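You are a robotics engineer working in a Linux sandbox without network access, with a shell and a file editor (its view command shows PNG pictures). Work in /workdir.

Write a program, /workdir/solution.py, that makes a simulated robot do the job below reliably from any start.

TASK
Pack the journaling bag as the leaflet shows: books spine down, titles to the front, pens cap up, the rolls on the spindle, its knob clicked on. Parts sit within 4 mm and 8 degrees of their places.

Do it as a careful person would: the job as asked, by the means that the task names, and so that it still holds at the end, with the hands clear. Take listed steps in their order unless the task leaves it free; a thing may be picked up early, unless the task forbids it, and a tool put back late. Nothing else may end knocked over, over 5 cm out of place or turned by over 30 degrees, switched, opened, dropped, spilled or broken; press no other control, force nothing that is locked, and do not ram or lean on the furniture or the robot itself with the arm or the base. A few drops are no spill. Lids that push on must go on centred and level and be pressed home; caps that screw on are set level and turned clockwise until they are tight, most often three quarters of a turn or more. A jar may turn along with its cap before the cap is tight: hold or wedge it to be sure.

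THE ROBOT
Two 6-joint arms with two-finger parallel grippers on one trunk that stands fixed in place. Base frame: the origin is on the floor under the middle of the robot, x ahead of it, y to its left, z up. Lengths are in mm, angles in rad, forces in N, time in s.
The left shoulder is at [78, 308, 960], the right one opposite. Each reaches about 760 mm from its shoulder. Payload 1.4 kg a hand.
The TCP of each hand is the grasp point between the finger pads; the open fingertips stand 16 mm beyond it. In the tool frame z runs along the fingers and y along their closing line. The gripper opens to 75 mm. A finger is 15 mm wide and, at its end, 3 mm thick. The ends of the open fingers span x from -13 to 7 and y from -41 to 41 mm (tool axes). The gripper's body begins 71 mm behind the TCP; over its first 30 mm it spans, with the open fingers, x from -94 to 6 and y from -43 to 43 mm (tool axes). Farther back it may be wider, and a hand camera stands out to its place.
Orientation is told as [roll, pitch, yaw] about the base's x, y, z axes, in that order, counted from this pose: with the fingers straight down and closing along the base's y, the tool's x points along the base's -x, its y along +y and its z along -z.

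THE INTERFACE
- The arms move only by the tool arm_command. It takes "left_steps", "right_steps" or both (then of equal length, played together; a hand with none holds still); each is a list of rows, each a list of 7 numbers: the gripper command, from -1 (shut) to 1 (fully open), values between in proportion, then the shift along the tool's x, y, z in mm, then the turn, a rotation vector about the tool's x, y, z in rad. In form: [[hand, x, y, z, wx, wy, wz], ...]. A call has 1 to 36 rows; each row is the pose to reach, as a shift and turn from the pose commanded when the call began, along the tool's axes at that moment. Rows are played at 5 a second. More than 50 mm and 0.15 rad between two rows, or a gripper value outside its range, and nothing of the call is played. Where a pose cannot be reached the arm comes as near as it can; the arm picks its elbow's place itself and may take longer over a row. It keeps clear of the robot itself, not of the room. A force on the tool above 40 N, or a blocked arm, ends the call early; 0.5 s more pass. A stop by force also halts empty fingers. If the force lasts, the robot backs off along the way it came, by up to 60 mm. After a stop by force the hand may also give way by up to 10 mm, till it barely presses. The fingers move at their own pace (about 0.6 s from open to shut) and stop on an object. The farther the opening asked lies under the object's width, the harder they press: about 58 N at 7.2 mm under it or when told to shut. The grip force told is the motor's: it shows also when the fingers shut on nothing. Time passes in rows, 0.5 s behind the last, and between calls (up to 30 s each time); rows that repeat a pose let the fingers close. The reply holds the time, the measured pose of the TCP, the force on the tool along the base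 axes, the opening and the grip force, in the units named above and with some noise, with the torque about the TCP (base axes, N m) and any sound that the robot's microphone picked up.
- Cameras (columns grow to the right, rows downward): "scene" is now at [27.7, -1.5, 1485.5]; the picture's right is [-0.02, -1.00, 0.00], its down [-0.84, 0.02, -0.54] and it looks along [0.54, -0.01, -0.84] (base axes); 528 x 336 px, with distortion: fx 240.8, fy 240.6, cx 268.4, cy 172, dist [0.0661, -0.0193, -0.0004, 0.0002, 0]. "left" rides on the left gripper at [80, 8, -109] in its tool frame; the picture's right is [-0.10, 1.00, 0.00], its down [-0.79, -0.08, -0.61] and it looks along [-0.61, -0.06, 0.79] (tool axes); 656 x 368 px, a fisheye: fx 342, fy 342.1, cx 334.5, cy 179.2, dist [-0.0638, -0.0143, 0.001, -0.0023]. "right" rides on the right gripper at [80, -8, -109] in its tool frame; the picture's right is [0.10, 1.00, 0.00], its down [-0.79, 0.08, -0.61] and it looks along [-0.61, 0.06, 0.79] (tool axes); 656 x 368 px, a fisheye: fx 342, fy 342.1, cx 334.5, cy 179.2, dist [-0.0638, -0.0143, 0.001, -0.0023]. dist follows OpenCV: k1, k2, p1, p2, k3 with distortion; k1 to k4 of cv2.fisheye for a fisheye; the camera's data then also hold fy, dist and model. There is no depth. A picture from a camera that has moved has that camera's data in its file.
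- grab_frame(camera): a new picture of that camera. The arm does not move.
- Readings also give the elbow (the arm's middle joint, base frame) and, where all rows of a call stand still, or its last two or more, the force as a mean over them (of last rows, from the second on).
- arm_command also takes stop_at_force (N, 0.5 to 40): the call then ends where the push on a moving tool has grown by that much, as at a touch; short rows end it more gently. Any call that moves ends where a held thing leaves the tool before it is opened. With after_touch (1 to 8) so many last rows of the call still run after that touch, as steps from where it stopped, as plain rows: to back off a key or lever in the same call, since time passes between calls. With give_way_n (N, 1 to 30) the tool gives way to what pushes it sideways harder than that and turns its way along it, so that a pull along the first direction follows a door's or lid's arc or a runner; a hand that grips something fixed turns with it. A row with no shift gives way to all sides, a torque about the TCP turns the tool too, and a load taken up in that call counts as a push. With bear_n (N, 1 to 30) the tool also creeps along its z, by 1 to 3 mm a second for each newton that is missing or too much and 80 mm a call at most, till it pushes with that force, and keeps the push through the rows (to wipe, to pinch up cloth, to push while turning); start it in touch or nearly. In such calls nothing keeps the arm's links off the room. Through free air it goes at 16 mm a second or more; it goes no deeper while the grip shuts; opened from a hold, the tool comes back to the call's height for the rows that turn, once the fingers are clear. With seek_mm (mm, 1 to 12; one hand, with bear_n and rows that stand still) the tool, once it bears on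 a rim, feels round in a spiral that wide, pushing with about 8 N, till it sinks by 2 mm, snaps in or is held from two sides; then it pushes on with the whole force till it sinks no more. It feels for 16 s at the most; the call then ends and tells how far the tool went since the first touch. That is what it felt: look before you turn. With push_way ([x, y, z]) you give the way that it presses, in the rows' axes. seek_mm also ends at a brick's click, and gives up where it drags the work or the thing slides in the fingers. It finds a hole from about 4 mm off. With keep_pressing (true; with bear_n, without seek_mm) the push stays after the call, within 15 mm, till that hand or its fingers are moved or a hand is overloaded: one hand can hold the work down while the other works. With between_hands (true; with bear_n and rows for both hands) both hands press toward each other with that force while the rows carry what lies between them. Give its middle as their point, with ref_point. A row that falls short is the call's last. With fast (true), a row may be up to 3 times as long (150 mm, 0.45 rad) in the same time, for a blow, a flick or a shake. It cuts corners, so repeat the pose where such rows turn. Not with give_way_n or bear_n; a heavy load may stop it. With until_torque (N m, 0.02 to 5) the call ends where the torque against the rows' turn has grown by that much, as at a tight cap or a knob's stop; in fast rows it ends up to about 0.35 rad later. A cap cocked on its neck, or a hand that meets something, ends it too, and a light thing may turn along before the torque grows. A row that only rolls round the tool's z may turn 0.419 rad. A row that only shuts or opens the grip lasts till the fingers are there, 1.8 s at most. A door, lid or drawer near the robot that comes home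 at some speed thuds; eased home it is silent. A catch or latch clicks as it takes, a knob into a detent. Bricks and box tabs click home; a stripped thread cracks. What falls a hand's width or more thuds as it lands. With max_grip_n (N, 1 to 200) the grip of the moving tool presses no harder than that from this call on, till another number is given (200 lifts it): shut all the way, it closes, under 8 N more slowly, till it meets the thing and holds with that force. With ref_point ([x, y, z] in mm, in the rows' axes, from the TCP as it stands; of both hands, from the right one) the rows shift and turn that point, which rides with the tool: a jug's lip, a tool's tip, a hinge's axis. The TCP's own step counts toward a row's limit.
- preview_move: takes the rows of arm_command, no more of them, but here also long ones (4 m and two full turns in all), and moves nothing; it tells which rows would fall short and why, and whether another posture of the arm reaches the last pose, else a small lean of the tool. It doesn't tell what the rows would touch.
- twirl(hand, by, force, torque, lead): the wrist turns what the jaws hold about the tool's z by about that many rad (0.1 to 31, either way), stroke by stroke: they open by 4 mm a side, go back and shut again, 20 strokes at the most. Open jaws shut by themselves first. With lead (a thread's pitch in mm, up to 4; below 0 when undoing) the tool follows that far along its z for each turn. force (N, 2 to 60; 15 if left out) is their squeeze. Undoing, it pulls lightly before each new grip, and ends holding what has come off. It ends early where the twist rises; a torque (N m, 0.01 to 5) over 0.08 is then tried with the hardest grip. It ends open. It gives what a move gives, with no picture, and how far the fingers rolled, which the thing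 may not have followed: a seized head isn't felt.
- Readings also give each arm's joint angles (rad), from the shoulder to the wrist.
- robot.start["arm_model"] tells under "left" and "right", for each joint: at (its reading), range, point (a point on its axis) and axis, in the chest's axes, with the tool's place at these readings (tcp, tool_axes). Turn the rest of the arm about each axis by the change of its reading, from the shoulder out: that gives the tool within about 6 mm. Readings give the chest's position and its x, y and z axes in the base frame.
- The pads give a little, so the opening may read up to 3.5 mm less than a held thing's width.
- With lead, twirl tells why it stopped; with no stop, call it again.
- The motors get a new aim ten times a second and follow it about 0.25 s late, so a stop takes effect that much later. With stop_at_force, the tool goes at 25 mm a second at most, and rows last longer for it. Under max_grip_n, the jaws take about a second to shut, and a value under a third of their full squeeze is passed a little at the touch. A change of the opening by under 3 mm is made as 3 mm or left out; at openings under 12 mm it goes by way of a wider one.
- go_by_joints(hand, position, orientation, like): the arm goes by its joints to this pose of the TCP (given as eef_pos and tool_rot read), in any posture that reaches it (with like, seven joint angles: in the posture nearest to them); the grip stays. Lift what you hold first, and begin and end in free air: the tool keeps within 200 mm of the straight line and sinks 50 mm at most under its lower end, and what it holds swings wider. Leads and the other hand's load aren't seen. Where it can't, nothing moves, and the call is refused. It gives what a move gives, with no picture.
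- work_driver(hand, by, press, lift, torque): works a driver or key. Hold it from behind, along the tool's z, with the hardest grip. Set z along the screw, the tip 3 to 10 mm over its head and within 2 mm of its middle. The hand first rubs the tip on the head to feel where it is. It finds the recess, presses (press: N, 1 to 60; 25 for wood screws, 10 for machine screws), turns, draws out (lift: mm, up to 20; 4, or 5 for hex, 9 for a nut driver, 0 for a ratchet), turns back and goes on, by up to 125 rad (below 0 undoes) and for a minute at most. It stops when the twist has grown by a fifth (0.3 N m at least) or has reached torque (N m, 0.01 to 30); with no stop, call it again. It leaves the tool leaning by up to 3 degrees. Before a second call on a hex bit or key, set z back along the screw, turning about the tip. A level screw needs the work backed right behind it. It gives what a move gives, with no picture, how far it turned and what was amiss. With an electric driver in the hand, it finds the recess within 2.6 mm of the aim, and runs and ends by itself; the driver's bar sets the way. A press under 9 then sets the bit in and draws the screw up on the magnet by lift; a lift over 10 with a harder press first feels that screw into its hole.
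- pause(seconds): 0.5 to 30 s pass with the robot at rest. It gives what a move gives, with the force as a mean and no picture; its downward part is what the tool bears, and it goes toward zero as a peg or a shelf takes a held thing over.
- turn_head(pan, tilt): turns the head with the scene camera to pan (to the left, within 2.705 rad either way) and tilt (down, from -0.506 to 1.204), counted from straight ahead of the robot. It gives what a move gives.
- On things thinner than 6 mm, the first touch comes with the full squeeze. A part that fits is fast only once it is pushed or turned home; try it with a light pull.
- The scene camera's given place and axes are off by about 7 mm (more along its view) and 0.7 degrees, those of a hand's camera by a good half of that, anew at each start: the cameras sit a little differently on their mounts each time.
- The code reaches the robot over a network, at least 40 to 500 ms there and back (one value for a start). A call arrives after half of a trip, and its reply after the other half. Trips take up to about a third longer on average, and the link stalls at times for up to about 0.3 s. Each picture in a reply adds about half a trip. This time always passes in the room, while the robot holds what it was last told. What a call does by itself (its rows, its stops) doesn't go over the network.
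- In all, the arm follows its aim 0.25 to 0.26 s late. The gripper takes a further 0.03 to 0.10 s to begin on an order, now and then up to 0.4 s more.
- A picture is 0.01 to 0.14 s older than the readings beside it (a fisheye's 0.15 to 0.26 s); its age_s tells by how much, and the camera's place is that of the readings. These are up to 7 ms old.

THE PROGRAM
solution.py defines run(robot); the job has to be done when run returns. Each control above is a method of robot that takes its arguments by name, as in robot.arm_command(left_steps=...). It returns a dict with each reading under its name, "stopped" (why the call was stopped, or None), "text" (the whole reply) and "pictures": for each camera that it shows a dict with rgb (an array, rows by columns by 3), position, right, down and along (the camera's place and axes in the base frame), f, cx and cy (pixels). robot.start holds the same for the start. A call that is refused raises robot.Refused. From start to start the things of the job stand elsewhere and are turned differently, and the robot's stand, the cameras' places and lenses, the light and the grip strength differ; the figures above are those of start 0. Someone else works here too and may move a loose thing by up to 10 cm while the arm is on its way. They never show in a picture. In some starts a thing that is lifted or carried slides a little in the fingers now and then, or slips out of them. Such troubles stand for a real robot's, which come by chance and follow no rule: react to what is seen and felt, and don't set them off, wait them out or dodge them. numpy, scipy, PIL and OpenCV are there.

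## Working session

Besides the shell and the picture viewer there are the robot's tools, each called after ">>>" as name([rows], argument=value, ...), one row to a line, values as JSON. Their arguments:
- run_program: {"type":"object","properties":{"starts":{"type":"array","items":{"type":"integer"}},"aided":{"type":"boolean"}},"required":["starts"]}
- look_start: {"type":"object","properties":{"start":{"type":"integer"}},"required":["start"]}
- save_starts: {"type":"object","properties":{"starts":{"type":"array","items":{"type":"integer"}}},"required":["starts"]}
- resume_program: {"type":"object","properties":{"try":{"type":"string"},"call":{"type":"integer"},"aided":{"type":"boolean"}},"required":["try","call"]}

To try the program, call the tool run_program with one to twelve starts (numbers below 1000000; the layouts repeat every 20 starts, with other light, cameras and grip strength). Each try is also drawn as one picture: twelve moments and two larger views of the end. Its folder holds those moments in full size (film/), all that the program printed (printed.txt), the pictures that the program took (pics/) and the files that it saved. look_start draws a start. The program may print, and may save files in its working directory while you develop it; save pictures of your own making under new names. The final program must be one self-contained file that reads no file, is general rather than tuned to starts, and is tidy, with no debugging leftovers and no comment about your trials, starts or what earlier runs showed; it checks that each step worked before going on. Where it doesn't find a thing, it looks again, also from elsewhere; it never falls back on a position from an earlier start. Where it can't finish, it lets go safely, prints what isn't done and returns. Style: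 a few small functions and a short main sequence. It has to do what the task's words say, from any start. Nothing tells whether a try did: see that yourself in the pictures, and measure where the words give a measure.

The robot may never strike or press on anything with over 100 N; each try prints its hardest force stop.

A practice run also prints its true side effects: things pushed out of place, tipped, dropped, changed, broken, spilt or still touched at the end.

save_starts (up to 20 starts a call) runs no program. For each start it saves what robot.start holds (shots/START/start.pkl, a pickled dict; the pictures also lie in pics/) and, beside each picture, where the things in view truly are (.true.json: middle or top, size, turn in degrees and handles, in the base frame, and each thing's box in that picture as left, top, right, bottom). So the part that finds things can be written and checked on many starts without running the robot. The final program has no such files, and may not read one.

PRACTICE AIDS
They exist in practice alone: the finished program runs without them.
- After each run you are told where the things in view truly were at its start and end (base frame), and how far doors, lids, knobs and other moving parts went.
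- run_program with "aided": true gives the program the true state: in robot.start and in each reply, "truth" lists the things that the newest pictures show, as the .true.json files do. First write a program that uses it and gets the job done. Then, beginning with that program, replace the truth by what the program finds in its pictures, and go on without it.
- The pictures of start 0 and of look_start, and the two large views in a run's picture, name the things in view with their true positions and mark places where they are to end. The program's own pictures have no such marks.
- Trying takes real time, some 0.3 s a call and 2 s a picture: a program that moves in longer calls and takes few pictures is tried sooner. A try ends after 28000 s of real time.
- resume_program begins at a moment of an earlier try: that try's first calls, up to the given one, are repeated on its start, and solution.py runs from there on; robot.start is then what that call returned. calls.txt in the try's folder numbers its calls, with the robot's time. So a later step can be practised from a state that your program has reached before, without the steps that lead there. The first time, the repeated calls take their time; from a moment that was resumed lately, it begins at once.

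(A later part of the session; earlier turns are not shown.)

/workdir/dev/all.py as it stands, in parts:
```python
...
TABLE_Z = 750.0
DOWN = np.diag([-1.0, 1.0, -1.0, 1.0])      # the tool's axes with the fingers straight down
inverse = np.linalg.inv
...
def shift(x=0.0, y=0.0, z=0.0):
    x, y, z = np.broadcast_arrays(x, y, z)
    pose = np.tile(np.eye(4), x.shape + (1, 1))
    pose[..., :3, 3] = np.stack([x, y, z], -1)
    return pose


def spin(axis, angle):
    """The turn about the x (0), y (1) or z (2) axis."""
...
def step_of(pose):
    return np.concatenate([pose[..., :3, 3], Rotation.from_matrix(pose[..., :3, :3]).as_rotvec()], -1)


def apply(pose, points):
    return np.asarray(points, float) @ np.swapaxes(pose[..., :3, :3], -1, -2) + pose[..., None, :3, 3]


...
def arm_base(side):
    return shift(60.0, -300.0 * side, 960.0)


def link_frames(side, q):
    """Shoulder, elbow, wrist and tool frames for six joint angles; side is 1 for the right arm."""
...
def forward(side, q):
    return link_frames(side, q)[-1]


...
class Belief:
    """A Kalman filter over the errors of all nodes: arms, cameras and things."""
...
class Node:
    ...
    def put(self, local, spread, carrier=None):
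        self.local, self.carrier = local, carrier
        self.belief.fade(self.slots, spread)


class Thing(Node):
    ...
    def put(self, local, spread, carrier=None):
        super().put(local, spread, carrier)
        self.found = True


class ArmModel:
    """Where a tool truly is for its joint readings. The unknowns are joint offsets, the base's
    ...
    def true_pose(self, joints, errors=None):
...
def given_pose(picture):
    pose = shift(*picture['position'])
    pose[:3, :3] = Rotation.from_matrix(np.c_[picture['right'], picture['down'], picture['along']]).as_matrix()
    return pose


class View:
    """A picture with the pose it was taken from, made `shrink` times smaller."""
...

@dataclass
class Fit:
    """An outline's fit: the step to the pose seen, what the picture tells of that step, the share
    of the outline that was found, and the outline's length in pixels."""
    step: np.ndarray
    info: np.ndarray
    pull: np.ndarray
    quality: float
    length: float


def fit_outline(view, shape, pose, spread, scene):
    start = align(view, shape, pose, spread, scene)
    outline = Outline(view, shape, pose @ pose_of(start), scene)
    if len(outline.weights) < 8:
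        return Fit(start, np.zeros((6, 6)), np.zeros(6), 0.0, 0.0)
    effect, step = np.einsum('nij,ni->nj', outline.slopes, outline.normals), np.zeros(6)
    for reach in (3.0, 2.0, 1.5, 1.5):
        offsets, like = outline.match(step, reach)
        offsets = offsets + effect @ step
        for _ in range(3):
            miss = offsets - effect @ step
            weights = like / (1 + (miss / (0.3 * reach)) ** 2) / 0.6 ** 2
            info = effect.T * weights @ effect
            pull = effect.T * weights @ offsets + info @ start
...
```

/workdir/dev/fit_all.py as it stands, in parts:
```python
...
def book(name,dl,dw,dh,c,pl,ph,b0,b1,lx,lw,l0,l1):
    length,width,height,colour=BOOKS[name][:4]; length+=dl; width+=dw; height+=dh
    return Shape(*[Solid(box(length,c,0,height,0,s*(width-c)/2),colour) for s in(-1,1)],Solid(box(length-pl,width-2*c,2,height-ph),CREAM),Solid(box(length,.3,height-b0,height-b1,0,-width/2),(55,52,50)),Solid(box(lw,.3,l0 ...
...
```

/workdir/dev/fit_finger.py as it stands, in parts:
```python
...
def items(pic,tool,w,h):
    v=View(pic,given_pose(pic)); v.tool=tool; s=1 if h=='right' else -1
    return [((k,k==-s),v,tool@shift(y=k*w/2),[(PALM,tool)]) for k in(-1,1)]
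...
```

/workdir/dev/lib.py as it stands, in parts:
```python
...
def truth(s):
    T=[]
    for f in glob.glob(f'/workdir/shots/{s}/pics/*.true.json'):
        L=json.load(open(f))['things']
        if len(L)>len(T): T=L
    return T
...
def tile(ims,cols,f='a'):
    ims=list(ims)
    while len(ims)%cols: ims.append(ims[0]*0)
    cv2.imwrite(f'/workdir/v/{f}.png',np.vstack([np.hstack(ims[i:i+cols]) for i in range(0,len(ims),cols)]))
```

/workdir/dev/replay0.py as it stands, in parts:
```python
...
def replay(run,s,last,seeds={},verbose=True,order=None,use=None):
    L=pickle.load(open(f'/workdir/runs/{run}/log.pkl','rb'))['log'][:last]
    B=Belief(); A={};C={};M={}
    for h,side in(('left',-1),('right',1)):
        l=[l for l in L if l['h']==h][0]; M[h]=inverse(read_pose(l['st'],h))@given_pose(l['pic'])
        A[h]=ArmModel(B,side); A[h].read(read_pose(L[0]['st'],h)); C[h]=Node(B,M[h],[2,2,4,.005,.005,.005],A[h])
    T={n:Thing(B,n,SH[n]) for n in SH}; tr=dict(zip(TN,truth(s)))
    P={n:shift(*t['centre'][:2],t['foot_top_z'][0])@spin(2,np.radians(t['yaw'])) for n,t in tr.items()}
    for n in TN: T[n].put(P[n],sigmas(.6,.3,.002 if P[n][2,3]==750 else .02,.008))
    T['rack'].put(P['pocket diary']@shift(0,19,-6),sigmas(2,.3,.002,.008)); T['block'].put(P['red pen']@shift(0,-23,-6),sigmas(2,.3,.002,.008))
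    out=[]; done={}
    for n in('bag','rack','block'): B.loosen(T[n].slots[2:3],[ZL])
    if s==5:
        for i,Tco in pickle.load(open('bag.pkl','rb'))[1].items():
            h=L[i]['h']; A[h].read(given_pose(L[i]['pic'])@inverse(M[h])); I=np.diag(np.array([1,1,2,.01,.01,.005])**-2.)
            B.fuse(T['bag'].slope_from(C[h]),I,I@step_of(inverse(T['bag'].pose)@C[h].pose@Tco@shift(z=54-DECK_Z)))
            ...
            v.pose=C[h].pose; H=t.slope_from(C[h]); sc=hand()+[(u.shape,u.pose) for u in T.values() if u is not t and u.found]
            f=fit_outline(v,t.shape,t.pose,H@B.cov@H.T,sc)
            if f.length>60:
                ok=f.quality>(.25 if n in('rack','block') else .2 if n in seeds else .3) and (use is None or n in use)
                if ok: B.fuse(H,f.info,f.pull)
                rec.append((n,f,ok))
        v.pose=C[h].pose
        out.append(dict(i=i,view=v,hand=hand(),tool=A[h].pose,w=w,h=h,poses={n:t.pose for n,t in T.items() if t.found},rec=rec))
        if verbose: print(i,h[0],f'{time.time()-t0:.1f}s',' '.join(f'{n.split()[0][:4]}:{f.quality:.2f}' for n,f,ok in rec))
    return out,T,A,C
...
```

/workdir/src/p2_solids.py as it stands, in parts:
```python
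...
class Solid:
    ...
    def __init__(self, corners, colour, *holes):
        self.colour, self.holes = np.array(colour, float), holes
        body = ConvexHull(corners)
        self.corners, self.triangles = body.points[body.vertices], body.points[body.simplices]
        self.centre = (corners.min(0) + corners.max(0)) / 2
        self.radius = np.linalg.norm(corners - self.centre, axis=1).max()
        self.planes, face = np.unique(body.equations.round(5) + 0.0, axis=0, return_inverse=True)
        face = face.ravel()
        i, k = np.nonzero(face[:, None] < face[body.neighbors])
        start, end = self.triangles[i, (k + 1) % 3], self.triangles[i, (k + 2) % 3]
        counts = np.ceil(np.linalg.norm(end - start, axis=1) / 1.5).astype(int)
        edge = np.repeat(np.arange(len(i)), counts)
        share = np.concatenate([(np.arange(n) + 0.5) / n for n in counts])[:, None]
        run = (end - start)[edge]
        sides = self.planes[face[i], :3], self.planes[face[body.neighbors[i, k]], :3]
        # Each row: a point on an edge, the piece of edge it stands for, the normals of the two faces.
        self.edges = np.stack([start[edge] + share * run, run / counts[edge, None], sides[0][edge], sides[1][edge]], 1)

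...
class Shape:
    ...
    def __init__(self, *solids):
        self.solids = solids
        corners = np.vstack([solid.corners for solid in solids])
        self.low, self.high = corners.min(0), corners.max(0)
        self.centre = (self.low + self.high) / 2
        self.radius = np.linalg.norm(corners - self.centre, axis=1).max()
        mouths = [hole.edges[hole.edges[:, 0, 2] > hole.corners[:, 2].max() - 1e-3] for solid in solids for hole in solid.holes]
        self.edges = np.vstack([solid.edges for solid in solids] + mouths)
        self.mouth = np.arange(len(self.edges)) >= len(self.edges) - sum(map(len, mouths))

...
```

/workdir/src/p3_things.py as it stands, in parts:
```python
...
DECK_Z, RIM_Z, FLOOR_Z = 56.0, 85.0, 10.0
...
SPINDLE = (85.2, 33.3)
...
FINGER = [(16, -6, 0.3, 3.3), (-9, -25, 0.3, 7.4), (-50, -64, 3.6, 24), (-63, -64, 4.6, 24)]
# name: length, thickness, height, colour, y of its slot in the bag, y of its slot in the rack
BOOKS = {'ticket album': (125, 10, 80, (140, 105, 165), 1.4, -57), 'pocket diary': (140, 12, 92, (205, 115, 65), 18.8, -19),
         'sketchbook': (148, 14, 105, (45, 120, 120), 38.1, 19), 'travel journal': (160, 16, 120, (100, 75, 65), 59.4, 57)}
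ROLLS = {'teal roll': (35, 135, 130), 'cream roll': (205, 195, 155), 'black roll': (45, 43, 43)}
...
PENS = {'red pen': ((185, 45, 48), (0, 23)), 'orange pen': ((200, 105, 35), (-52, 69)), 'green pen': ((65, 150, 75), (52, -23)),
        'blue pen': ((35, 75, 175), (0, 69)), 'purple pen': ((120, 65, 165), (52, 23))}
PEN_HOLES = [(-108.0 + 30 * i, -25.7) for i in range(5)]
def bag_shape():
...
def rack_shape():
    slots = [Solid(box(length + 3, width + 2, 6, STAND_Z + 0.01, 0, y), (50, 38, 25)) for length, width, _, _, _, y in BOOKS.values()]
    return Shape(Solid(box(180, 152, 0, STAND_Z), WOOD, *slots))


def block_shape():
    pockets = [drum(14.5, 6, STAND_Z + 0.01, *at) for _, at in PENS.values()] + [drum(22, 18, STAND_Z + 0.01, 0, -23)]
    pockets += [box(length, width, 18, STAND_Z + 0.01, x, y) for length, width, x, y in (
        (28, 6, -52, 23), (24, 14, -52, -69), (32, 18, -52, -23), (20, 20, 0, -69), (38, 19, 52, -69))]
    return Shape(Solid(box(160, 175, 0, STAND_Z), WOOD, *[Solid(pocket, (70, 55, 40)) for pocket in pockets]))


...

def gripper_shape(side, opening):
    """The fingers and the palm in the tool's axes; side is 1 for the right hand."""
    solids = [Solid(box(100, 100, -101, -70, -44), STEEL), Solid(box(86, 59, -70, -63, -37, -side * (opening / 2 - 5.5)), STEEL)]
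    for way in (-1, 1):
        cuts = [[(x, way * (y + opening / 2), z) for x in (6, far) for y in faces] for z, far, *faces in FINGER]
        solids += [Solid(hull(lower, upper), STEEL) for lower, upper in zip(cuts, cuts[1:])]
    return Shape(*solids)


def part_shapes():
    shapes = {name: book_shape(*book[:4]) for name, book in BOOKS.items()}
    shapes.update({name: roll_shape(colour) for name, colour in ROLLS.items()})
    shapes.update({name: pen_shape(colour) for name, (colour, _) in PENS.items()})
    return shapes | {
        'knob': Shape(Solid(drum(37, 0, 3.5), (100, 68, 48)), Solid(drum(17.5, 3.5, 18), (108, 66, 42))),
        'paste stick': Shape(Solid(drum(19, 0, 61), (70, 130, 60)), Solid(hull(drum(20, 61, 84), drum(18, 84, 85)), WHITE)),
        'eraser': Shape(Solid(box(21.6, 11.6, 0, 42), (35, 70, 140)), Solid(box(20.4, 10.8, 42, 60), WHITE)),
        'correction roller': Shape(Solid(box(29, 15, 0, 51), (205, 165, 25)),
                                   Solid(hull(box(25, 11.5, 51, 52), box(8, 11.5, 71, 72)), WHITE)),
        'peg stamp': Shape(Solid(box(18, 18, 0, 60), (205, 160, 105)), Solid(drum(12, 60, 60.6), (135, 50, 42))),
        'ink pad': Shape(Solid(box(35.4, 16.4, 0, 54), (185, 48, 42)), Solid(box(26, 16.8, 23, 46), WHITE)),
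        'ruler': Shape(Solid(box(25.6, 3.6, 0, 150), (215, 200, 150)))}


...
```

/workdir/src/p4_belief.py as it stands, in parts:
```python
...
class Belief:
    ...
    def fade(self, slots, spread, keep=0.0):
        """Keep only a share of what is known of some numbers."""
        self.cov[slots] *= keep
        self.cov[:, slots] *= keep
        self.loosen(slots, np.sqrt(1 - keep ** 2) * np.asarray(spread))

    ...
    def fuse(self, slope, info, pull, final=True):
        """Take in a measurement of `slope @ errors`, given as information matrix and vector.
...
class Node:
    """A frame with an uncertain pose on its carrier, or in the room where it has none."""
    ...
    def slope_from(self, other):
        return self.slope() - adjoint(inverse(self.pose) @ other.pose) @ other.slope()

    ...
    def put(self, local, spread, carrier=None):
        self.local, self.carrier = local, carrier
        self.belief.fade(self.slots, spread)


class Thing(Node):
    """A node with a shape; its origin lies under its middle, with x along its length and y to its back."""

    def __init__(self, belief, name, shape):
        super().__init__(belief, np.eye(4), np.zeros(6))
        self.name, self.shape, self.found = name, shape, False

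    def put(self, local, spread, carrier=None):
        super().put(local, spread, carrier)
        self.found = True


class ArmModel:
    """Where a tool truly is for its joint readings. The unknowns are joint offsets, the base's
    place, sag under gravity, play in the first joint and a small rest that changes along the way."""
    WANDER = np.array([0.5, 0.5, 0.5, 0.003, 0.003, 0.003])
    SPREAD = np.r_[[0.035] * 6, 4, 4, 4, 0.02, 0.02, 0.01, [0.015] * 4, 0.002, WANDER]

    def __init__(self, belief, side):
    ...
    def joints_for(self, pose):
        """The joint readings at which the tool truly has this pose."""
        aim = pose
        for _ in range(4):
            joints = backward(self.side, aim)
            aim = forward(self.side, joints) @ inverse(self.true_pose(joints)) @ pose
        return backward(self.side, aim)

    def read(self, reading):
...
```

View /workdir/v/a.png

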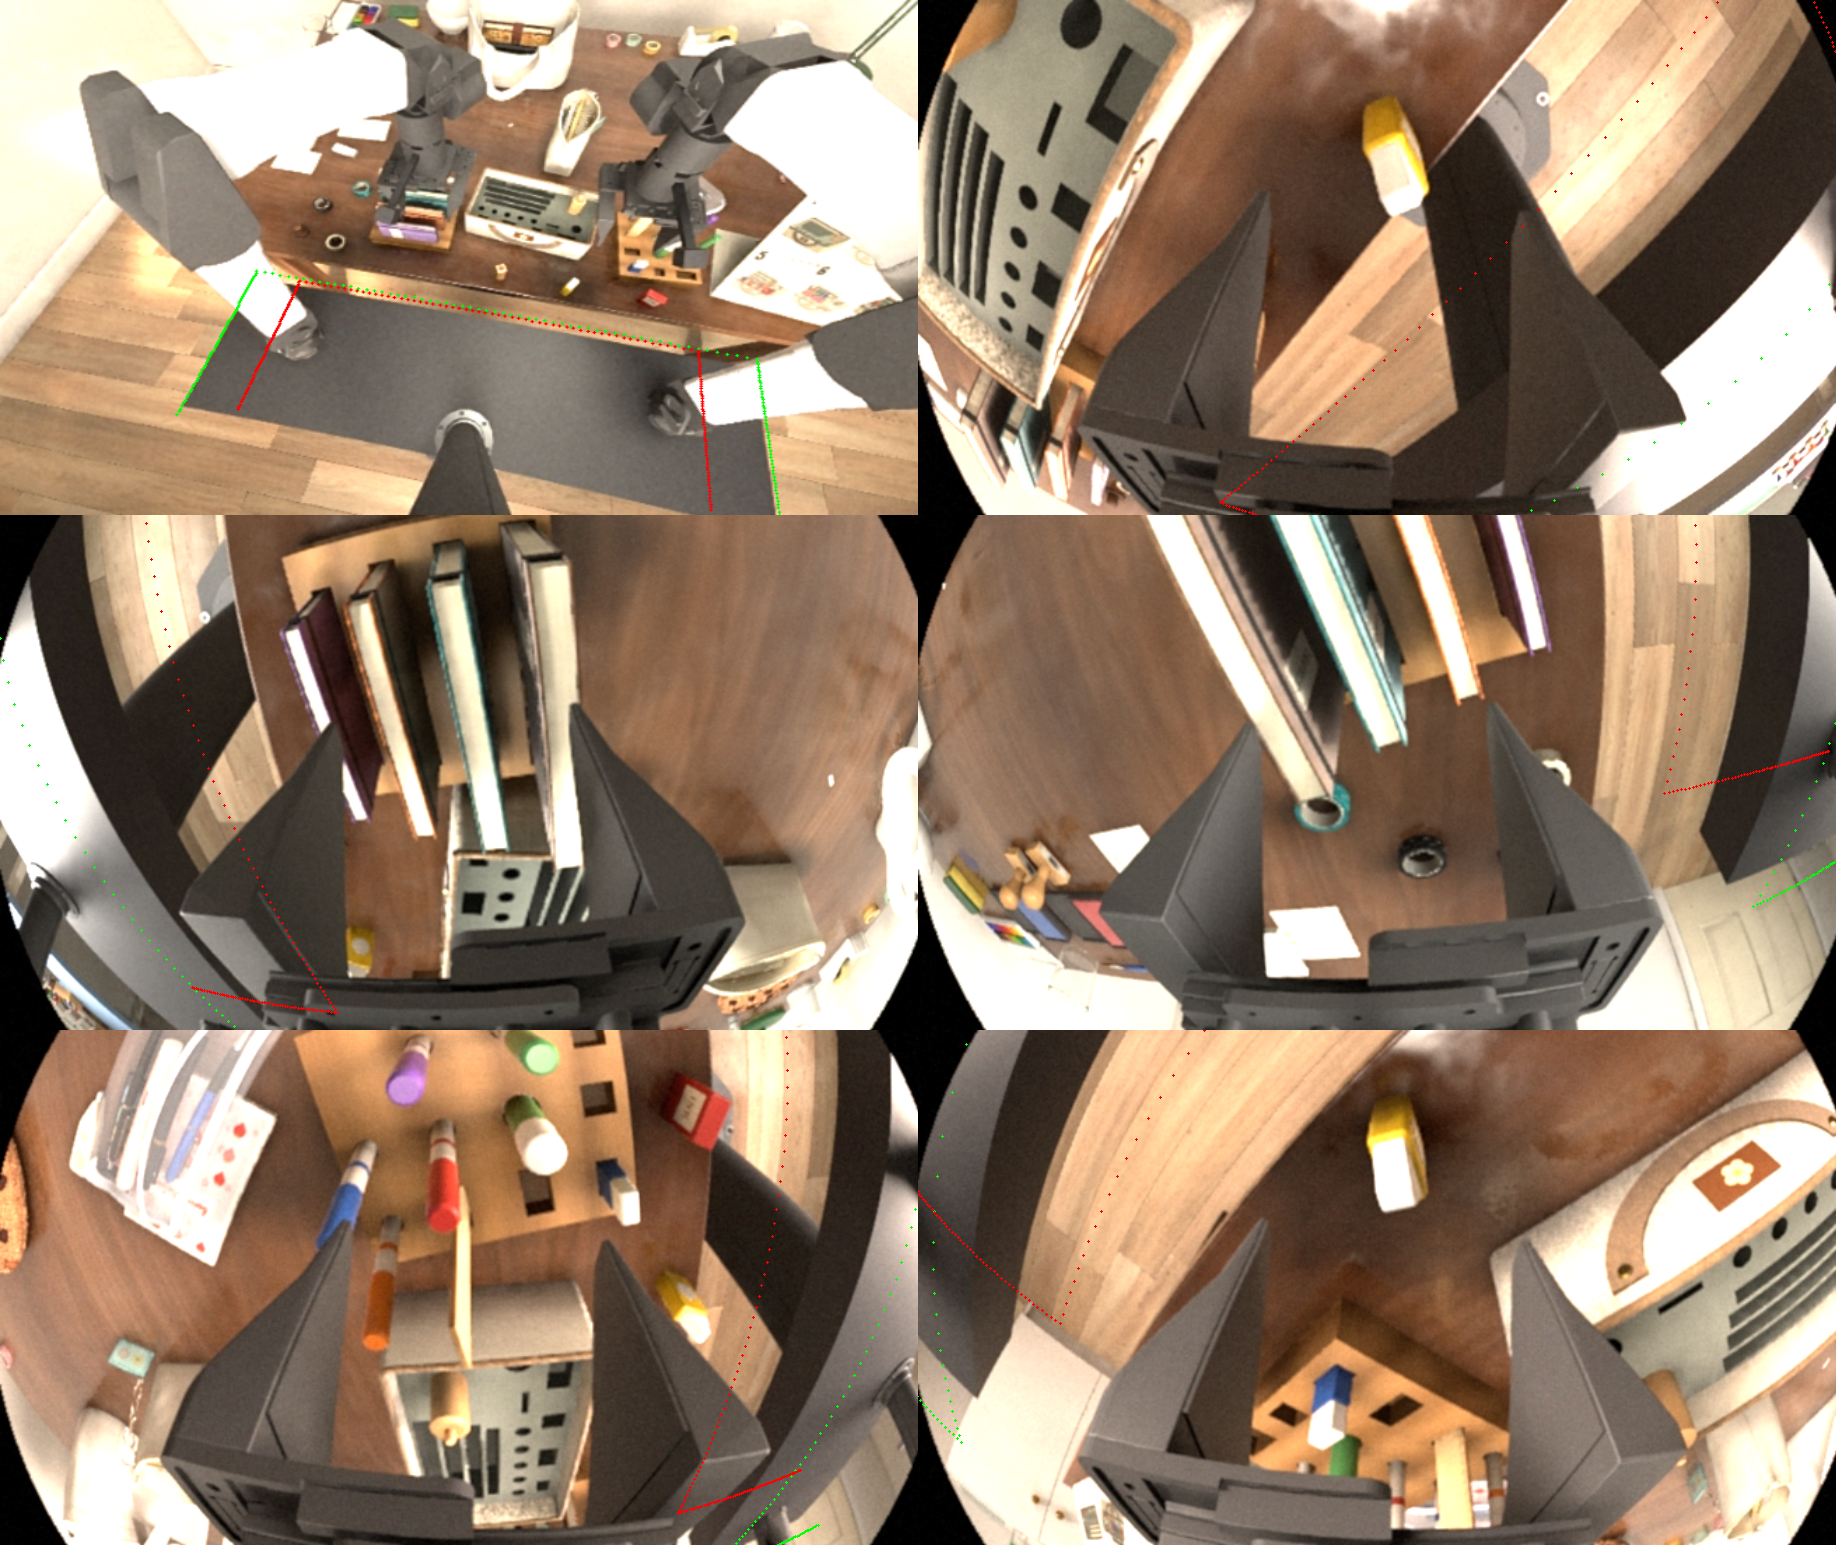

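```bash
cd /workdir/src; python - <<'E'
import re
p=open('p4_belief.py').read()
p=p.replace('''        self.belief.fade(self.slots, spread)


class Thing''','''        self.belief.fade(self.slots, spread)

    def loosen(self, spread):
        self.belief.loosen(self.slots, spread)

    def hand_to(self, carrier):
        """Let the node ride on another carrier from now on, keeping what is known of its pose."""
        slope = self.slope() if carrier is None else self.slope_from(carrier)
        self.local, self.carrier = self.pose if carrier is None else inverse(carrier.pose) @ self.pose, carrier
        cov, rows = self.belief.cov, slope @ self.belief.cov
        cov[self.slots], cov[:, self.slots] = rows, rows.T
        cov[np.ix_(self.slots, self.slots)] = rows @ slope.T

    def expect(self, pose, spread, other=None):
        """Take in that the node has a pose, in another's axes or else the room's, to within a spread."""
        slope, pose = (self.slope(), pose) if other is None else (self.slope_from(other), other.pose @ pose)
        info = np.diag(np.asarray(spread, float) ** -2)
        self.belief.fuse(slope, info, info @ step_of(inverse(self.pose) @ pose))


class Thing''')
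open('p4_belief.py','w').write(p)
E
cat > p6_arms.py <<'E'


# ---------------------------------------------------------------- driving an arm

JOINT_RANGE = np.array([[-2.5, -1.45, 0.42, -1.47, 0.1, -2.0], [2.9, 2.0, 2.9, 1.47, 3.04, 2.0]])
FRICTION = np.array([5, 14, 8, 7, 6, 6]) / 1000     # how far each joint trails its command
SHAKE = np.array([9, 25, 22, 16, 14, 16]) / 1000    # a swing that just overcomes it
WIDE_OPEN = 75.0


def leeway(joints):
    """How far joint angles lie within their range."""
    return np.minimum(joints - JOINT_RANGE[0], JOINT_RANGE[1] - joints).min(-1)


def way_along(poses):
    """The way gone along a row of poses; a turn counts as at the end of a long lever."""
    steps = step_of(inverse(poses[:-1]) @ poses[1:])
    return np.r_[0, np.cumsum(np.maximum(np.linalg.norm(steps[:, :3], axis=1), 330 * np.linalg.norm(steps[:, 3:], axis=1)))]


class Arm(ArmModel):
    """An arm with its gripper and camera; `aim` holds the joint angles last commanded."""

    def __init__(self, robot, belief, name):
        super().__init__(belief, 1 if name == 'right' else -1)
        self.robot, self.name, self.held = robot, name, None
        self.note(robot.start)
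        self.mount = inverse(forward(self.side, self.joints)) @ given_pose(robot.start['pictures'][name])
        self.camera = Node(belief, self.mount, [2, 2, 4, 0.005, 0.005, 0.005], self)
        self.aim, self.asked, self.trail = self.joints, WIDE_OPEN, np.zeros(6)

    @property
    def shape(self):
        return gripper_shape(self.side, round(self.opening, 1))

    def note(self, reply):
        reading = shift(*reply[self.name + '_eef_pos'])
        reading[:3, :3] = Rotation.from_euler('xyz', reply[self.name + '_tool_rot']).as_matrix()
        self.read(reading @ DOWN)
        self.reply, self.opening = reply, reply[self.name + '_gripper_width']
        self.force = np.array(reply[self.name + '_force'])

    def play(self, path, **options):
        """Command joint angles row by row. Tells whether all were played."""
        for rows in np.array_split(path, (len(path) + 35) // 36):
            steps = step_of(inverse(forward(self.side, self.aim)) @ forward(self.side, rows))
            steps = np.c_[np.full(len(rows), self.asked / WIDE_OPEN * 2 - 1), steps]
            self.note(self.robot.arm_command(**{self.name + '_steps': steps.tolist()}, **options))
            self.aim = rows[-1]
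            if self.reply['stopped']:
                self.aim, self.trail = self.joints, np.zeros(6)
                return False
        return True

    def paced(self, path, pace):
        """Rows along a path of joint angles, `pace` apart, that start and end gently."""
        path = np.vstack([self.aim - self.trail, path])
        way = way_along(forward(self.side, path)) + 1e-6 * np.arange(len(path))
        count = int(way[-1] / pace) + 3
        speed = np.minimum(np.minimum(np.arange(count), np.arange(count)[::-1]) + 1, 3)
        return np.stack([np.interp(np.cumsum(speed) / speed.sum() * way[-1], way, joint) for joint in path.T], 1)

    def follow(self, path, pace=32.0, **options):
        """Go along a path of joint angles, with each joint led by as much as it trails."""
        rows = self.paced(path, pace)
        leads = []
        for move in np.diff(np.vstack([self.aim - self.trail, rows]), axis=0):
            self.trail = np.clip(self.trail + 3 * move, -FRICTION, FRICTION)
            leads.append(self.trail)
        rows = rows + leads
        return self.play(np.vstack([rows, rows[-1]]), **options)

    def settle(self, pose, within=0.7, tries=3, point=(0, 0, 0)):
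        """Bring the tool to rest at a pose: a fading swing works the friction out of the joints.
        The miss is measured at a point that rides with the tool."""
        goal = self.joints_for(pose)
        signs = np.array(list(itertools.product([1], *[(-1, 1)] * 5)))
        sway = apply(forward(self.side, goal + signs * (SHAKE - FRICTION)), [point])[:, 0] - apply(forward(self.side, goal), [point])
        swing = SHAKE * signs[np.linalg.norm(sway, axis=1).argmin()]
        fading = (np.linspace(1, 0, 15) * (-1) ** np.arange(15))[:, None]
        for _ in range(tries):
            lead_in = self.paced([goal], 12)[:-1] if way_along(forward(self.side, np.array([self.aim, goal])))[-1] > 12 else np.zeros((0, 6))
            self.trail = np.zeros(6)
            self.play(np.vstack([lead_in, goal + swing * fading, goal]))
            miss = np.linalg.norm(apply(self.pose, [point]) - apply(pose, [point]))
            # What is left after a swing is mostly sag under the load, so the aim counts as that much off.
            self.aim = self.aim + (self.joints - self.aim) * min(miss / 2.5, 0.9)
            if miss < within:
                break
        return miss

    def set_grip(self, opening, **options):
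        self.asked = float(np.clip(opening, 0, WIDE_OPEN))
        self.play(np.tile(self.aim, (3, 1)), **options)

    def photo(self):
        picture = self.robot.grab_frame(camera=self.name)['pictures'][self.name]
        self.read(given_pose(picture) @ inverse(self.mount))
        return View(picture, self.camera.pose)
E
python - <<'E'
p=open('/workdir/src/p3_things.py').read()
p=p.replace("def gripper_shape(side","@functools.lru_cache(maxsize=8)\ndef gripper_shape(side")
open('/workdir/src/p3_things.py','w').write(p)
E
```

```text
(no output)
```

```bash
cd /workdir/src; python - <<'E'
p=open('p2_solids.py').read()
p=p.replace('''        self.centre = (corners.min(0) + corners.max(0)) / 2
        self.radius = np.linalg.norm(corners - self.centre, axis=1).max()
        self.planes''','''        self.low, self.high, self.round = corners.min(0), corners.max(0), len(self.corners) > 24
        self.centre = (self.low + self.high) / 2
        self.radius = np.linalg.norm(corners - self.centre, axis=1).max()
        self.planes''')
p=p.replace('''        self.low, self.high = corners.min(0), corners.max(0)
        self.centre''','''        self.low, self.high, self.round = corners.min(0), corners.max(0), all(solid.round for solid in solids)
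        self.centre''')
open('p2_solids.py','w').write(p)
p=open('p3_things.py').read()
p+='''

@dataclass
class Place:
    """Where a part belongs in the bag, how deep it goes in there, and in how many turns it looks the same."""
    pose: np.ndarray
    depth: float
    turns: int


def sunk(x, y, depth, turns):
    return Place(shift(x, y, DECK_Z - depth), depth, turns)


def leaflet():
    """The parts' places, in the order of the leaflet's steps."""
    places = {name: sunk(-43, book[4], DECK_Z - FLOOR_Z, 1) for name, book in BOOKS.items()}
    places.update({name: Place(shift(*SPINDLE, DECK_Z + 15 * i), 46 - 15 * i, 24) for i, name in enumerate(ROLLS)})
    places.update({'knob': Place(shift(*SPINDLE, 102), 9, 24), 'eraser': sunk(-98, -51.6, 20, 1),
                   'correction roller': sunk(-38, -51.6, 20, 2), 'peg stamp': sunk(23.8, -51.6, 20, 4),
                   'ink pad': sunk(87.6, -51.6, 20, 2), 'paste stick': sunk(103.5, -18.8, 30, 24),
                   'ruler': sunk(53.7, -25.7, DECK_Z - FLOOR_Z, 1)})
    return places | {name: sunk(*at, DECK_Z - FLOOR_Z, 24) for name, at in zip(PENS, PEN_HOLES)}
'''
open('p3_things.py','w').write(p)
E
cat > p7_paths.py <<'E'


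# ---------------------------------------------------------------- keeping clear of things

MARGIN = 22.0       # the room kept round the hand on its way
# Frame, low and high corner and rounding of the table, the robot's plate, its mast and its arms' feet.
FIXED = [(np.eye(4), (160, -2000, 0), (2000, 2000, TABLE_Z), 0), (np.eye(4), (-200, -450, 0), (160, 450, 870), 0),
         (np.eye(4), (-70, -50, 0), (30, 50, 1600), 50), *[(shift(60, y), (-55, -55, 0), (55, 55, 1000), 55) for y in (-300, 300)]]


def blocks_of(thing):
    """Boxes, some with rounded corners, that hold a thing; the bag's are its deck, walls and spindle."""
    bodies = thing.shape.solids[1:-1] if thing.name == 'bag' else [thing.shape]
    return [(thing.pose, body.low * (1, 1, 0), body.high, (body.high - body.low)[:2].min() / 2 * body.round) for body in bodies]


def clearance(balls, blocks):
    """The least room between sets of balls (x, y, z, radius) and blocks; more than 40 mm counts as 40."""
    flat = balls.reshape(-1, 4).astype(np.float32)
    room = np.full(len(flat), 40.0)
    for pose, low, high, rounding in blocks:
        middle, half = apply(pose, [np.add(low, high) / 2])[0], np.subtract(high, low) / 2
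        extent = np.abs(pose[:3, :3]) @ half + 40
        near = np.flatnonzero(flat[:, 2] - flat[:, 3] < middle[2] + extent[2])
        for axis in (1, 0):
            near = near[np.abs(flat[near, axis] - middle[axis]) - flat[near, 3] < extent[axis]]
        x, y, z = (np.abs((flat[near, :3] - middle) @ pose[:3, :3]) - half + (rounding, rounding, 0)).T
        aside = beyond(x, y) - rounding
        room[near] = np.minimum(room[near], beyond(aside, z) - flat[near, 3])
    return room.reshape(balls.shape[:-1]).min(-1, initial=40.0)


def beyond(a, b):
    """The distance from a corner, given those from its two faces."""
    return np.hypot(np.maximum(a, 0), np.maximum(b, 0)) + np.minimum(np.maximum(a, b), 0)


@functools.cache
def hand_balls(side, opening):
    """Balls that fill the fingers, the palm, the wrist and the camera, in the tool's axes."""
    balls = []
    for z in (14.5, 10, 4, -2, -9, -17, -26, -37, -50):
        far, inner, outer = [np.interp(-z, [-cut[0] for cut in FINGER], [cut[k] for cut in FINGER]) for k in (1, 2, 3)]
        radius = (outer - inner) / 2
        balls += [(x, way * (opening / 2 + inner + radius), z, radius) for way in (-1, 1)
                  for x in np.linspace(far + radius, 6 - radius, int((6 - far) / (2 * radius + 3)) + 2)]
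    balls += [(x, y, -83, 20) for x in (-76, -44, -12) for y in (-30, 0, 30)]
    balls += [(-44, 0, -125, 40), (-44, 0, -170, 45), (80, -8 * side, -115, 26), (40, 0, -130, 20)]
    return np.array(balls)


def carried(poses, balls):
    return np.concatenate([apply(poses, balls[:, :3]), np.broadcast_to(balls[:, 3:], poses.shape[:-2] + (len(balls), 1))], -1)


def arm_balls(arm, joints, opening, load=None):
    """Balls that fill the forearm, the hand and what it holds, for each set of joint angles."""
    _, elbow, wrist, _ = link_frames(arm.side, joints)
    hand = hand_balls(arm.side, round(opening))
    if load is not None:
        skin = load.shape.skin[::len(load.shape.skin) // 150 + 1]
        hand = np.vstack([hand, np.c_[apply(load.local, skin), np.zeros(len(skin))]])
    return np.concatenate([carried(arm.true_pose(joints), hand), carried(wrist, np.array([(0, 0, 0, 50), (0, 0, -50, 50)])),
                           carried(elbow, np.array([(x, 0, 60, 50) for x in (120, 180)]))], -2)


def rise(arm, pose, heights, pivot):
    """Joint angles that lift the tool from a pose. Where the reach runs out, it leans outward
    about a pivot that rides with it, as little as it can."""
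    pivot = apply(pose, [pivot])[0]
    outward = spin(2, np.arctan2(*(pivot - arm_base(arm.side)[:3, 3])[1::-1]))
    leans = shift(*pivot) @ outward @ spin(1, -np.linspace(0, 1, 41)) @ inverse(outward) @ shift(*-pivot)
    joints = arm.joints_for(shift(z=heights)[:, None] @ leans @ pose)
    merit = np.minimum(leeway(joints), 0) - 1e-4 * np.arange(len(leans))
    return np.clip(joints[np.arange(len(heights)), merit.argmax(1)], *JOINT_RANGE)


def route(arm, goal, blocks, floor=0.0):
    """A path of joint angles to a tool pose: up as far as needed, across, and down again.
    While it goes across, nothing comes lower than the floor."""
    pivot = np.zeros(3) if arm.held is None else arm.held.local[:3, 3]
    blocks = blocks + [(np.eye(4), (-2000, -2000, 0), (2000, 2000, floor - MARGIN), 0)] * (floor > 0)
    heights = np.arange(0, 300, 10.0)
    ends = [rise(arm, pose, heights, pivot) for pose in (arm.true_pose(arm.aim - arm.trail), goal)]
    rooms = [clearance(arm_balls(arm, end, arm.asked, arm.held), blocks) for end in ends]
    levels = [[i for i in (0, 1, 2, 3, 4, 6, 8, 10, 13, 16, 20, 24, 29) if room[i] >= min(MARGIN, room.max())] for room in rooms]
    best = -np.inf, None
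    for up, down in sorted(itertools.product(*levels), key=sum):
        across = np.linspace(ends[0][up], ends[1][down], int(np.abs(ends[0][up] - ends[1][down]).max() / 0.04) + 2)
        room = clearance(arm_balls(arm, across, arm.asked, arm.held), blocks).min()
        if room > best[0]:
            best = room, np.vstack([ends[0][:up], across, ends[1][:down][::-1]])
        if room >= MARGIN:
            break
    return best[1]


# ---------------------------------------------------------------- choosing how to hold a part

PAD = 8.0           # the middle of the finger pads lies this far beyond the TCP


@dataclass
class Grips:
    """Ways to hold a part: the tool's poses in the part's axes, the widths gripped, and how awkward each is."""
    poses: np.ndarray
    widths: np.ndarray
    costs: np.ndarray


@functools.cache
def grips_for(shape):
    poses, widths, costs = [], [], []
    height, skin = shape.high[2], shape.skin[::len(shape.skin) // 600 + 1]
    depths = [depth for depth in (9, 14, 22, 35, 50) if depth < height - 25] or [4]
    for turn, depth in itertools.product(spin(2, np.arange(1 if shape.round else 4) * np.pi / 2), depths):
        length, width, _ = np.ptp(apply(inverse(turn), shape.skin[shape.skin[:, 2] > height - depth - 9]), axis=0)
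        for aside, tilt in itertools.product(np.unique(np.linspace(-1, 1, 5) * (length > 60) * (length / 2 - 14)),
                                             np.radians(np.arange(-90, 91, 7.5)) if width < 45 else ()):
            pose = turn @ shift(aside, 0, height - depth) @ spin(1, tilt) @ DOWN @ shift(z=-PAD)
            x, _, z = apply(inverse(pose), skin).T
            if ((z < -55) & (x > -102) & (x < 14)).any() or (np.hypot(x - 80, z + 115) < 34).any():
                continue
            foot = apply(inverse(pose), [(0, 0, 0)])[0]
            unseen = length < 60 and (80 - foot[0]) / (109 + foot[2]) < 0.17
            poses.append(pose), widths.append(width)
            costs.append(1.5 * tilt ** 2 + (aside / 55) ** 2 + 0.4 * (depth < 14) + depth / 150 + 1.5 * unseen + 0.5 * (width > 1.2 * length))
    return Grips(np.array(poses), np.array(widths), np.array(costs))


def rate_holds(arm, grips, poses, blocks, lift, slack, gaps=(0,)):
    """For each grip, the best of some poses of the part: its cost, the pose, and the gap at which
    the hand stays above it. The arm must reach `lift` higher, and the fingers be `slack` wider."""
    tools = poses[None] @ grips.poses[:, None]
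    reach = np.minimum(leeway(arm.joints_for(tools)), leeway(arm.joints_for(shift(z=lift) @ tools)))
    costs = np.full((*reach.shape, len(gaps)), np.inf)
    for width, (k, gap) in itertools.product(np.unique(grips.widths.round()), enumerate(gaps)):
        chosen = (reach > 0) & (grips.widths.round() == width)[:, None]
        if chosen.any():
            room = clearance(arm_balls(arm, arm.joints_for(shift(z=gap) @ tools[chosen]), width + slack), blocks)
            costs[chosen, k] = np.exp((4 - room) / 3) + gap / 12 + np.exp(-reach[chosen] / 0.08) + 30 * (room < 0)
    best = costs.reshape(len(costs), -1).argmin(1)
    return costs.min((1, 2)), poses[best // len(gaps)], np.asarray(gaps)[best % len(gaps)]
E
cd ../dev; cat > t.py <<'E'
from lib import *
TN=['bag',*BOOKS,*PENS,'ruler','paste stick','eraser','correction roller','peg stamp','ink pad']
SH={'bag':bag_shape(),'rack':rack_shape(),'block':block_shape()}|part_shapes()
PL=leaflet()
for s in map(int,sys.argv[1:]):
    B=Belief(); A=[ArmModel(B,-1),ArmModel(B,1)]; T={n:Thing(B,n,SH[n]) for n in SH}; tr=dict(zip(TN,truth(s)))
    for n,t in tr.items(): T[n].put(shift(*t['centre'][:2],t['foot_top_z'][0])@spin(2,np.radians(t['yaw'])),np.zeros(6))
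    T['rack'].put(T['pocket diary'].pose@shift(0,19,-6),np.zeros(6)); T['block'].put(T['red pen'].pose@shift(0,-23,-6),np.zeros(6))
    print('layout',s); out=[]
    for n,pl in PL.items():
        t=T[n]; t0=time.time()
        if not t.found: t.put(T['rack'].pose@shift(-60 if 0 else 60,0,38),np.zeros(6))
        blocks=[b for u in T.values() if u.found and u is not t for b in blocks_of(u)]+FIXED[1:]
        g=grips_for(t.shape); turns=spin(2,np.arange(pl.turns)*2*np.pi/pl.turns); goal=T['bag'].pose@pl.pose; R=[]
        for a in A:
            c1,p1,_=rate_holds(a,g,t.pose@turns,blocks,40,12); c2,p2,gap=rate_holds(a,g,goal@turns,blocks,pl.depth+25,5,[x for x in(0,5,10,16,22) if x<=pl.depth/2])
            c=c1+c2+g.costs; i=c.argmin(); P=g.poses[i]; R.append((c[i],f"{n[:9]:9} {'LR'[a.side>0]} {c[i]:.1f}={c1[i]:.1f}+{c2[i]:.1f} tilt{np.degrees(np.arctan2(P[2,0],-P[2,2]))*-1:.0f} w{g.widths[i]:.0f} u{(P@shift(z=8))[0,3]:.0f} d{t.shape.high[2]-(P@shift(z=8))[2,3]:.0f} gap{gap[i]}"))
        if min(R)[0]>float(__import__('os').environ.get('TH',0)): print('  ',min(R)[1],f'{time.time()-t0:.1f}s')
        t.put(goal,np.zeros(6))
E
export OMP_NUM_THREADS=1 OPENBLAS_NUM_THREADS=1; python t.py 0 13
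```

```text
layout 0
   ticket al R 1.3=0.6+0.2 tilt30 w10 u0 d14 gap0 0.4s
   pocket di R 3.6=0.5+1.7 tilt38 w11 u28 d9 gap16 0.4s
   sketchboo R 102.5=98.3+2.2 tilt53 w14 u30 d9 gap16 0.4s
   travel jo L inf=inf+36.5 tilt90 w15 u-66 d9 gap22 0.3s
   teal roll R 3.8=2.4+0.8 tilt23 w41 u0 d4 gap5 0.2s
   cream rol R 3.7=2.4+0.7 tilt23 w41 u0 d4 gap5 0.1s
   black rol R 3.7=2.4+0.7 tilt23 w41 u0 d4 gap5 0.1s
   knob      R 2.5=0.8+0.8 tilt30 w18 u0 d4 gap0 0.1s
   eraser    R 0.8=0.0+0.1 tilt15 w22 u0 d14 gap0 0.2s
   correctio R 0.7=0.0+0.1 tilt7 w29 u0 d14 gap0 0.3s
   peg stamp R 43.4=1.5+39.3 tilt75 w18 u0 d22 gap10 0.3s
   ink pad   R 1.7=0.0+0.3 tilt30 w35 u0 d9 gap0 0.2s
   paste sti R 0.6=0.2+0.1 tilt23 w20 u0 d14 gap0 0.5s
   ruler     R 0.8=0.0+0.1 tilt15 w26 u0 d14 gap0 0.2s
   red pen   R 0.5=0.0+0.0 tilt23 w13 u0 d35 gap0 0.5s
   orange pe R 0.8=0.3+0.3 tilt-15 w13 u0 d22 gap0 0.5s
   green pen R 0.6=0.0+0.4 tilt-15 w13 u0 d14 gap0 0.5s
   blue pen  R 0.7=0.1+0.3 tilt-23 w13 u0 d14 gap0 0.5s
   purple pe R 0.7=0.0+0.4 tilt15 w13 u0 d14 gap0 0.5s
layout 13
   ticket al L 0.8=0.3+0.2 tilt23 w10 u0 d14 gap0 0.2s
   pocket di L 2.9=0.3+1.7 tilt30 w11 u0 d9 gap16 0.2s
   sketchboo L 4.5=1.6+1.5 tilt45 w14 u0 d9 gap16 0.2s
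   travel jo L 2.6=0.0+1.9 tilt-38 w15 u0 d14 gap16 0.2s
   teal roll R 3.9=2.4+0.8 tilt23 w41 u0 d4 gap5 0.2s
   cream rol R 3.8=2.4+0.7 tilt23 w41 u0 d4 gap5 0.1s
   black rol R 3.8=2.4+0.7 tilt23 w41 u0 d4 gap5 0.1s
   knob      R 2.5=0.8+0.8 tilt30 w18 u0 d4 gap0 0.1s
   eraser    R 0.9=0.0+0.2 tilt15 w22 u0 d14 gap0 0.2s
   correctio R 0.7=0.0+0.0 tilt15 w29 u0 d14 gap0 0.2s
   peg stamp R 0.2=0.0+0.1 tilt7 w18 u0 d14 gap0 0.3s
   ink pad   R 0.7=0.0+0.1 tilt-0 w35 u0 d14 gap0 0.2s
   paste sti R 0.6=0.1+0.3 tilt-7 w20 u0 d14 gap0 0.5s
   ruler     R 0.4=0.1+0.1 tilt15 w4 u0 d22 gap0 0.2s
   red pen   R 0.6=0.0+0.2 tilt23 w13 u0 d35 gap0 0.5s
   orange pe R 0.8=0.0+0.4 tilt23 w13 u0 d35 gap0 0.5s
   green pen R 0.7=0.0+0.5 tilt-15 w13 u0 d14 gap0 0.5s
   blue pen  R 0.7=0.0+0.5 tilt15 w13 u0 d14 gap0 0.5s
   purple pe R 0.4=0.0+0.2 tilt15 w13 u0 d14 gap0 0.6s
```

```bash
cd /workdir/dev; export OMP_NUM_THREADS=1 OPENBLAS_NUM_THREADS=1; sed -i 's/np.ptp(apply(inverse(turn), shape.skin\[shape.skin\[:, 2\] > height - depth - 9\]), axis=0)/np.ptp(apply(inverse(turn), shape.edges[shape.edges[:, 0, 2] > height - depth - 9, 0]), axis=0)/' ../src/p7_paths.py; TH=5 python t.py $(seq 0 19); python - <<'E'
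from lib import *
for s in range(20):
    T=truth(s); print(s,'bag',T[0]['centre'][:2],round(T[0]['yaw']),'journal',T[4]['centre'][:2],round(T[4]['yaw']),[t['centre'][:2] for t in T[13:]])
E
```

```text
layout 0
   sketchboo R 102.5=98.3+2.2 tilt53 w14 u30 d9 gap16 0.3s
   travel jo L inf=inf+36.5 tilt90 w16 u-66 d9 gap22 0.3s
   peg stamp R 43.4=1.5+39.3 tilt75 w18 u0 d22 gap10 0.3s
layout 1
   sketchboo L 51.9=47.5+3.3 tilt-38 w14 u-30 d14 gap22 0.2s
   travel jo R 46882.2=46829.2+48.0 tilt82 w16 u66 d9 gap0 0.1s
layout 2
layout 3
layout 4
layout 5
layout 6
layout 7
   sketchboo L 5.5=1.3+1.6 tilt45 w14 u-60 d9 gap16 0.2s
   correctio R 1856.0=1854.3+1.1 tilt30 w15 u0 d22 gap0 0.2s
   peg stamp R 65.3=64.8+0.2 tilt23 w18 u0 d14 gap0 0.3s
layout 8
layout 9
   correctio R 37.5=35.8+0.0 tilt38 w22 u0 d9 gap0 0.2s
layout 10
layout 11
layout 12
layout 13
layout 14
   ink pad   R 72.7=70.0+2.1 tilt-15 w17 u0 d9 gap10 0.2s
layout 15
   travel jo R 46882.0=46829.3+47.8 tilt82 w16 u66 d9 gap0 0.1s
layout 16
layout 17
layout 18
   sketchboo L 5.1=1.0+2.3 tilt-15 w14 u-60 d9 gap16 0.2s
   travel jo R 194.8=152.3+39.3 tilt53 w16 u66 d9 gap22 0.2s
layout 19
0 bag [530.0, -145.0] -90 journal [575.0, 100.0] -95 [[397.0, -137.0], [615.0, -437.0], [502.0, -504.0]]
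1 bag [524.0, -32.0] -91 journal [578.0, 228.0] -91 [[517.0, -381.0], [379.0, -130.0], [459.0, -404.0]]
2 bag [396.0, -40.0] -95 journal [443.0, 227.0] -83 [[342.0, -409.0], [529.0, -19.0], [282.0, -366.0]]
3 bag [380.0, 5.0] -90 journal [477.0, 257.0] -99 [[231.0, -92.0], [486.0, -40.0], [400.0, -360.0]]
4 bag [504.0, -7.0] -76 journal [498.0, 256.0] -96 [[340.0, -195.0], [334.0, -112.0], [325.0, -250.0]]
5 bag [384.0, -46.0] -90 journal [383.0, 227.0] -85 [[279.0, -183.0], [256.0, -391.0], [505.0, -248.0]]
6 bag [434.0, -43.0] -89 journal [448.0, 220.0] -87 [[310.0, -157.0], [529.0, -209.0], [351.0, -407.0]]
7 bag [476.0, -162.0] -90 journal [590.0, 109.0] -90 [[664.0, -257.0], [610.0, -344.0], [384.0, -489.0]]
8 bag [473.0, -152.0] -85 journal [435.0, 109.0] -99 [[518.0, -350.0], [274.0, -250.0], [284.0, -514.0]]
9 bag [406.0, 57.0] -92 journal [440.0, 310.0] -87 [[552.0, 51.0], [529.0, -111.0], [557.0, -68.0]]
10 bag [480.0, -145.0] -90 journal [484.0, 101.0] -90 [[590.0, -212.0], [344.0, -322.0], [382.0, -512.0]]
11 bag [425.0, -35.0] -86 journal [448.0, 224.0] -84 [[287.0, -340.0], [302.0, -418.0], [296.0, -183.0]]
12 bag [359.0, 15.0] -92 journal [376.0, 260.0] -93 [[246.0, -234.0], [226.0, -122.0], [466.0, -194.0]]
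13 bag [465.0, -49.0] -97 journal [467.0, 209.0] -88 [[291.0, -153.0], [295.0, -6.0], [293.0, -314.0]]
14 bag [488.0, -46.0] -85 journal [516.0, 207.0] -91 [[607.0, -88.0], [436.0, -397.0], [567.0, -249.0]]
15 bag [490.0, 37.0] -167 journal [570.0, 275.0] -95 [[411.0, -310.0], [524.0, -95.0], [354.0, -226.0]]
16 bag [356.0, -4.0] -90 journal [470.0, 255.0] -86 [[515.0, 3.0], [457.0, -178.0], [248.0, -359.0]]
17 bag [397.0, 5.0] -98 journal [461.0, 287.0] -74 [[401.0, -337.0], [464.0, -244.0], [369.0, -351.0]]
18 bag [488.0, -56.0] -90 journal [540.0, 199.0] -100 [[375.0, -41.0], [389.0, -413.0], [332.0, -276.0]]
19 bag [431.0, -7.0] -102 journal [436.0, 259.0] -95 [[239.0, 13.0], [459.0, -309.0], [468.0, -196.0]]
```

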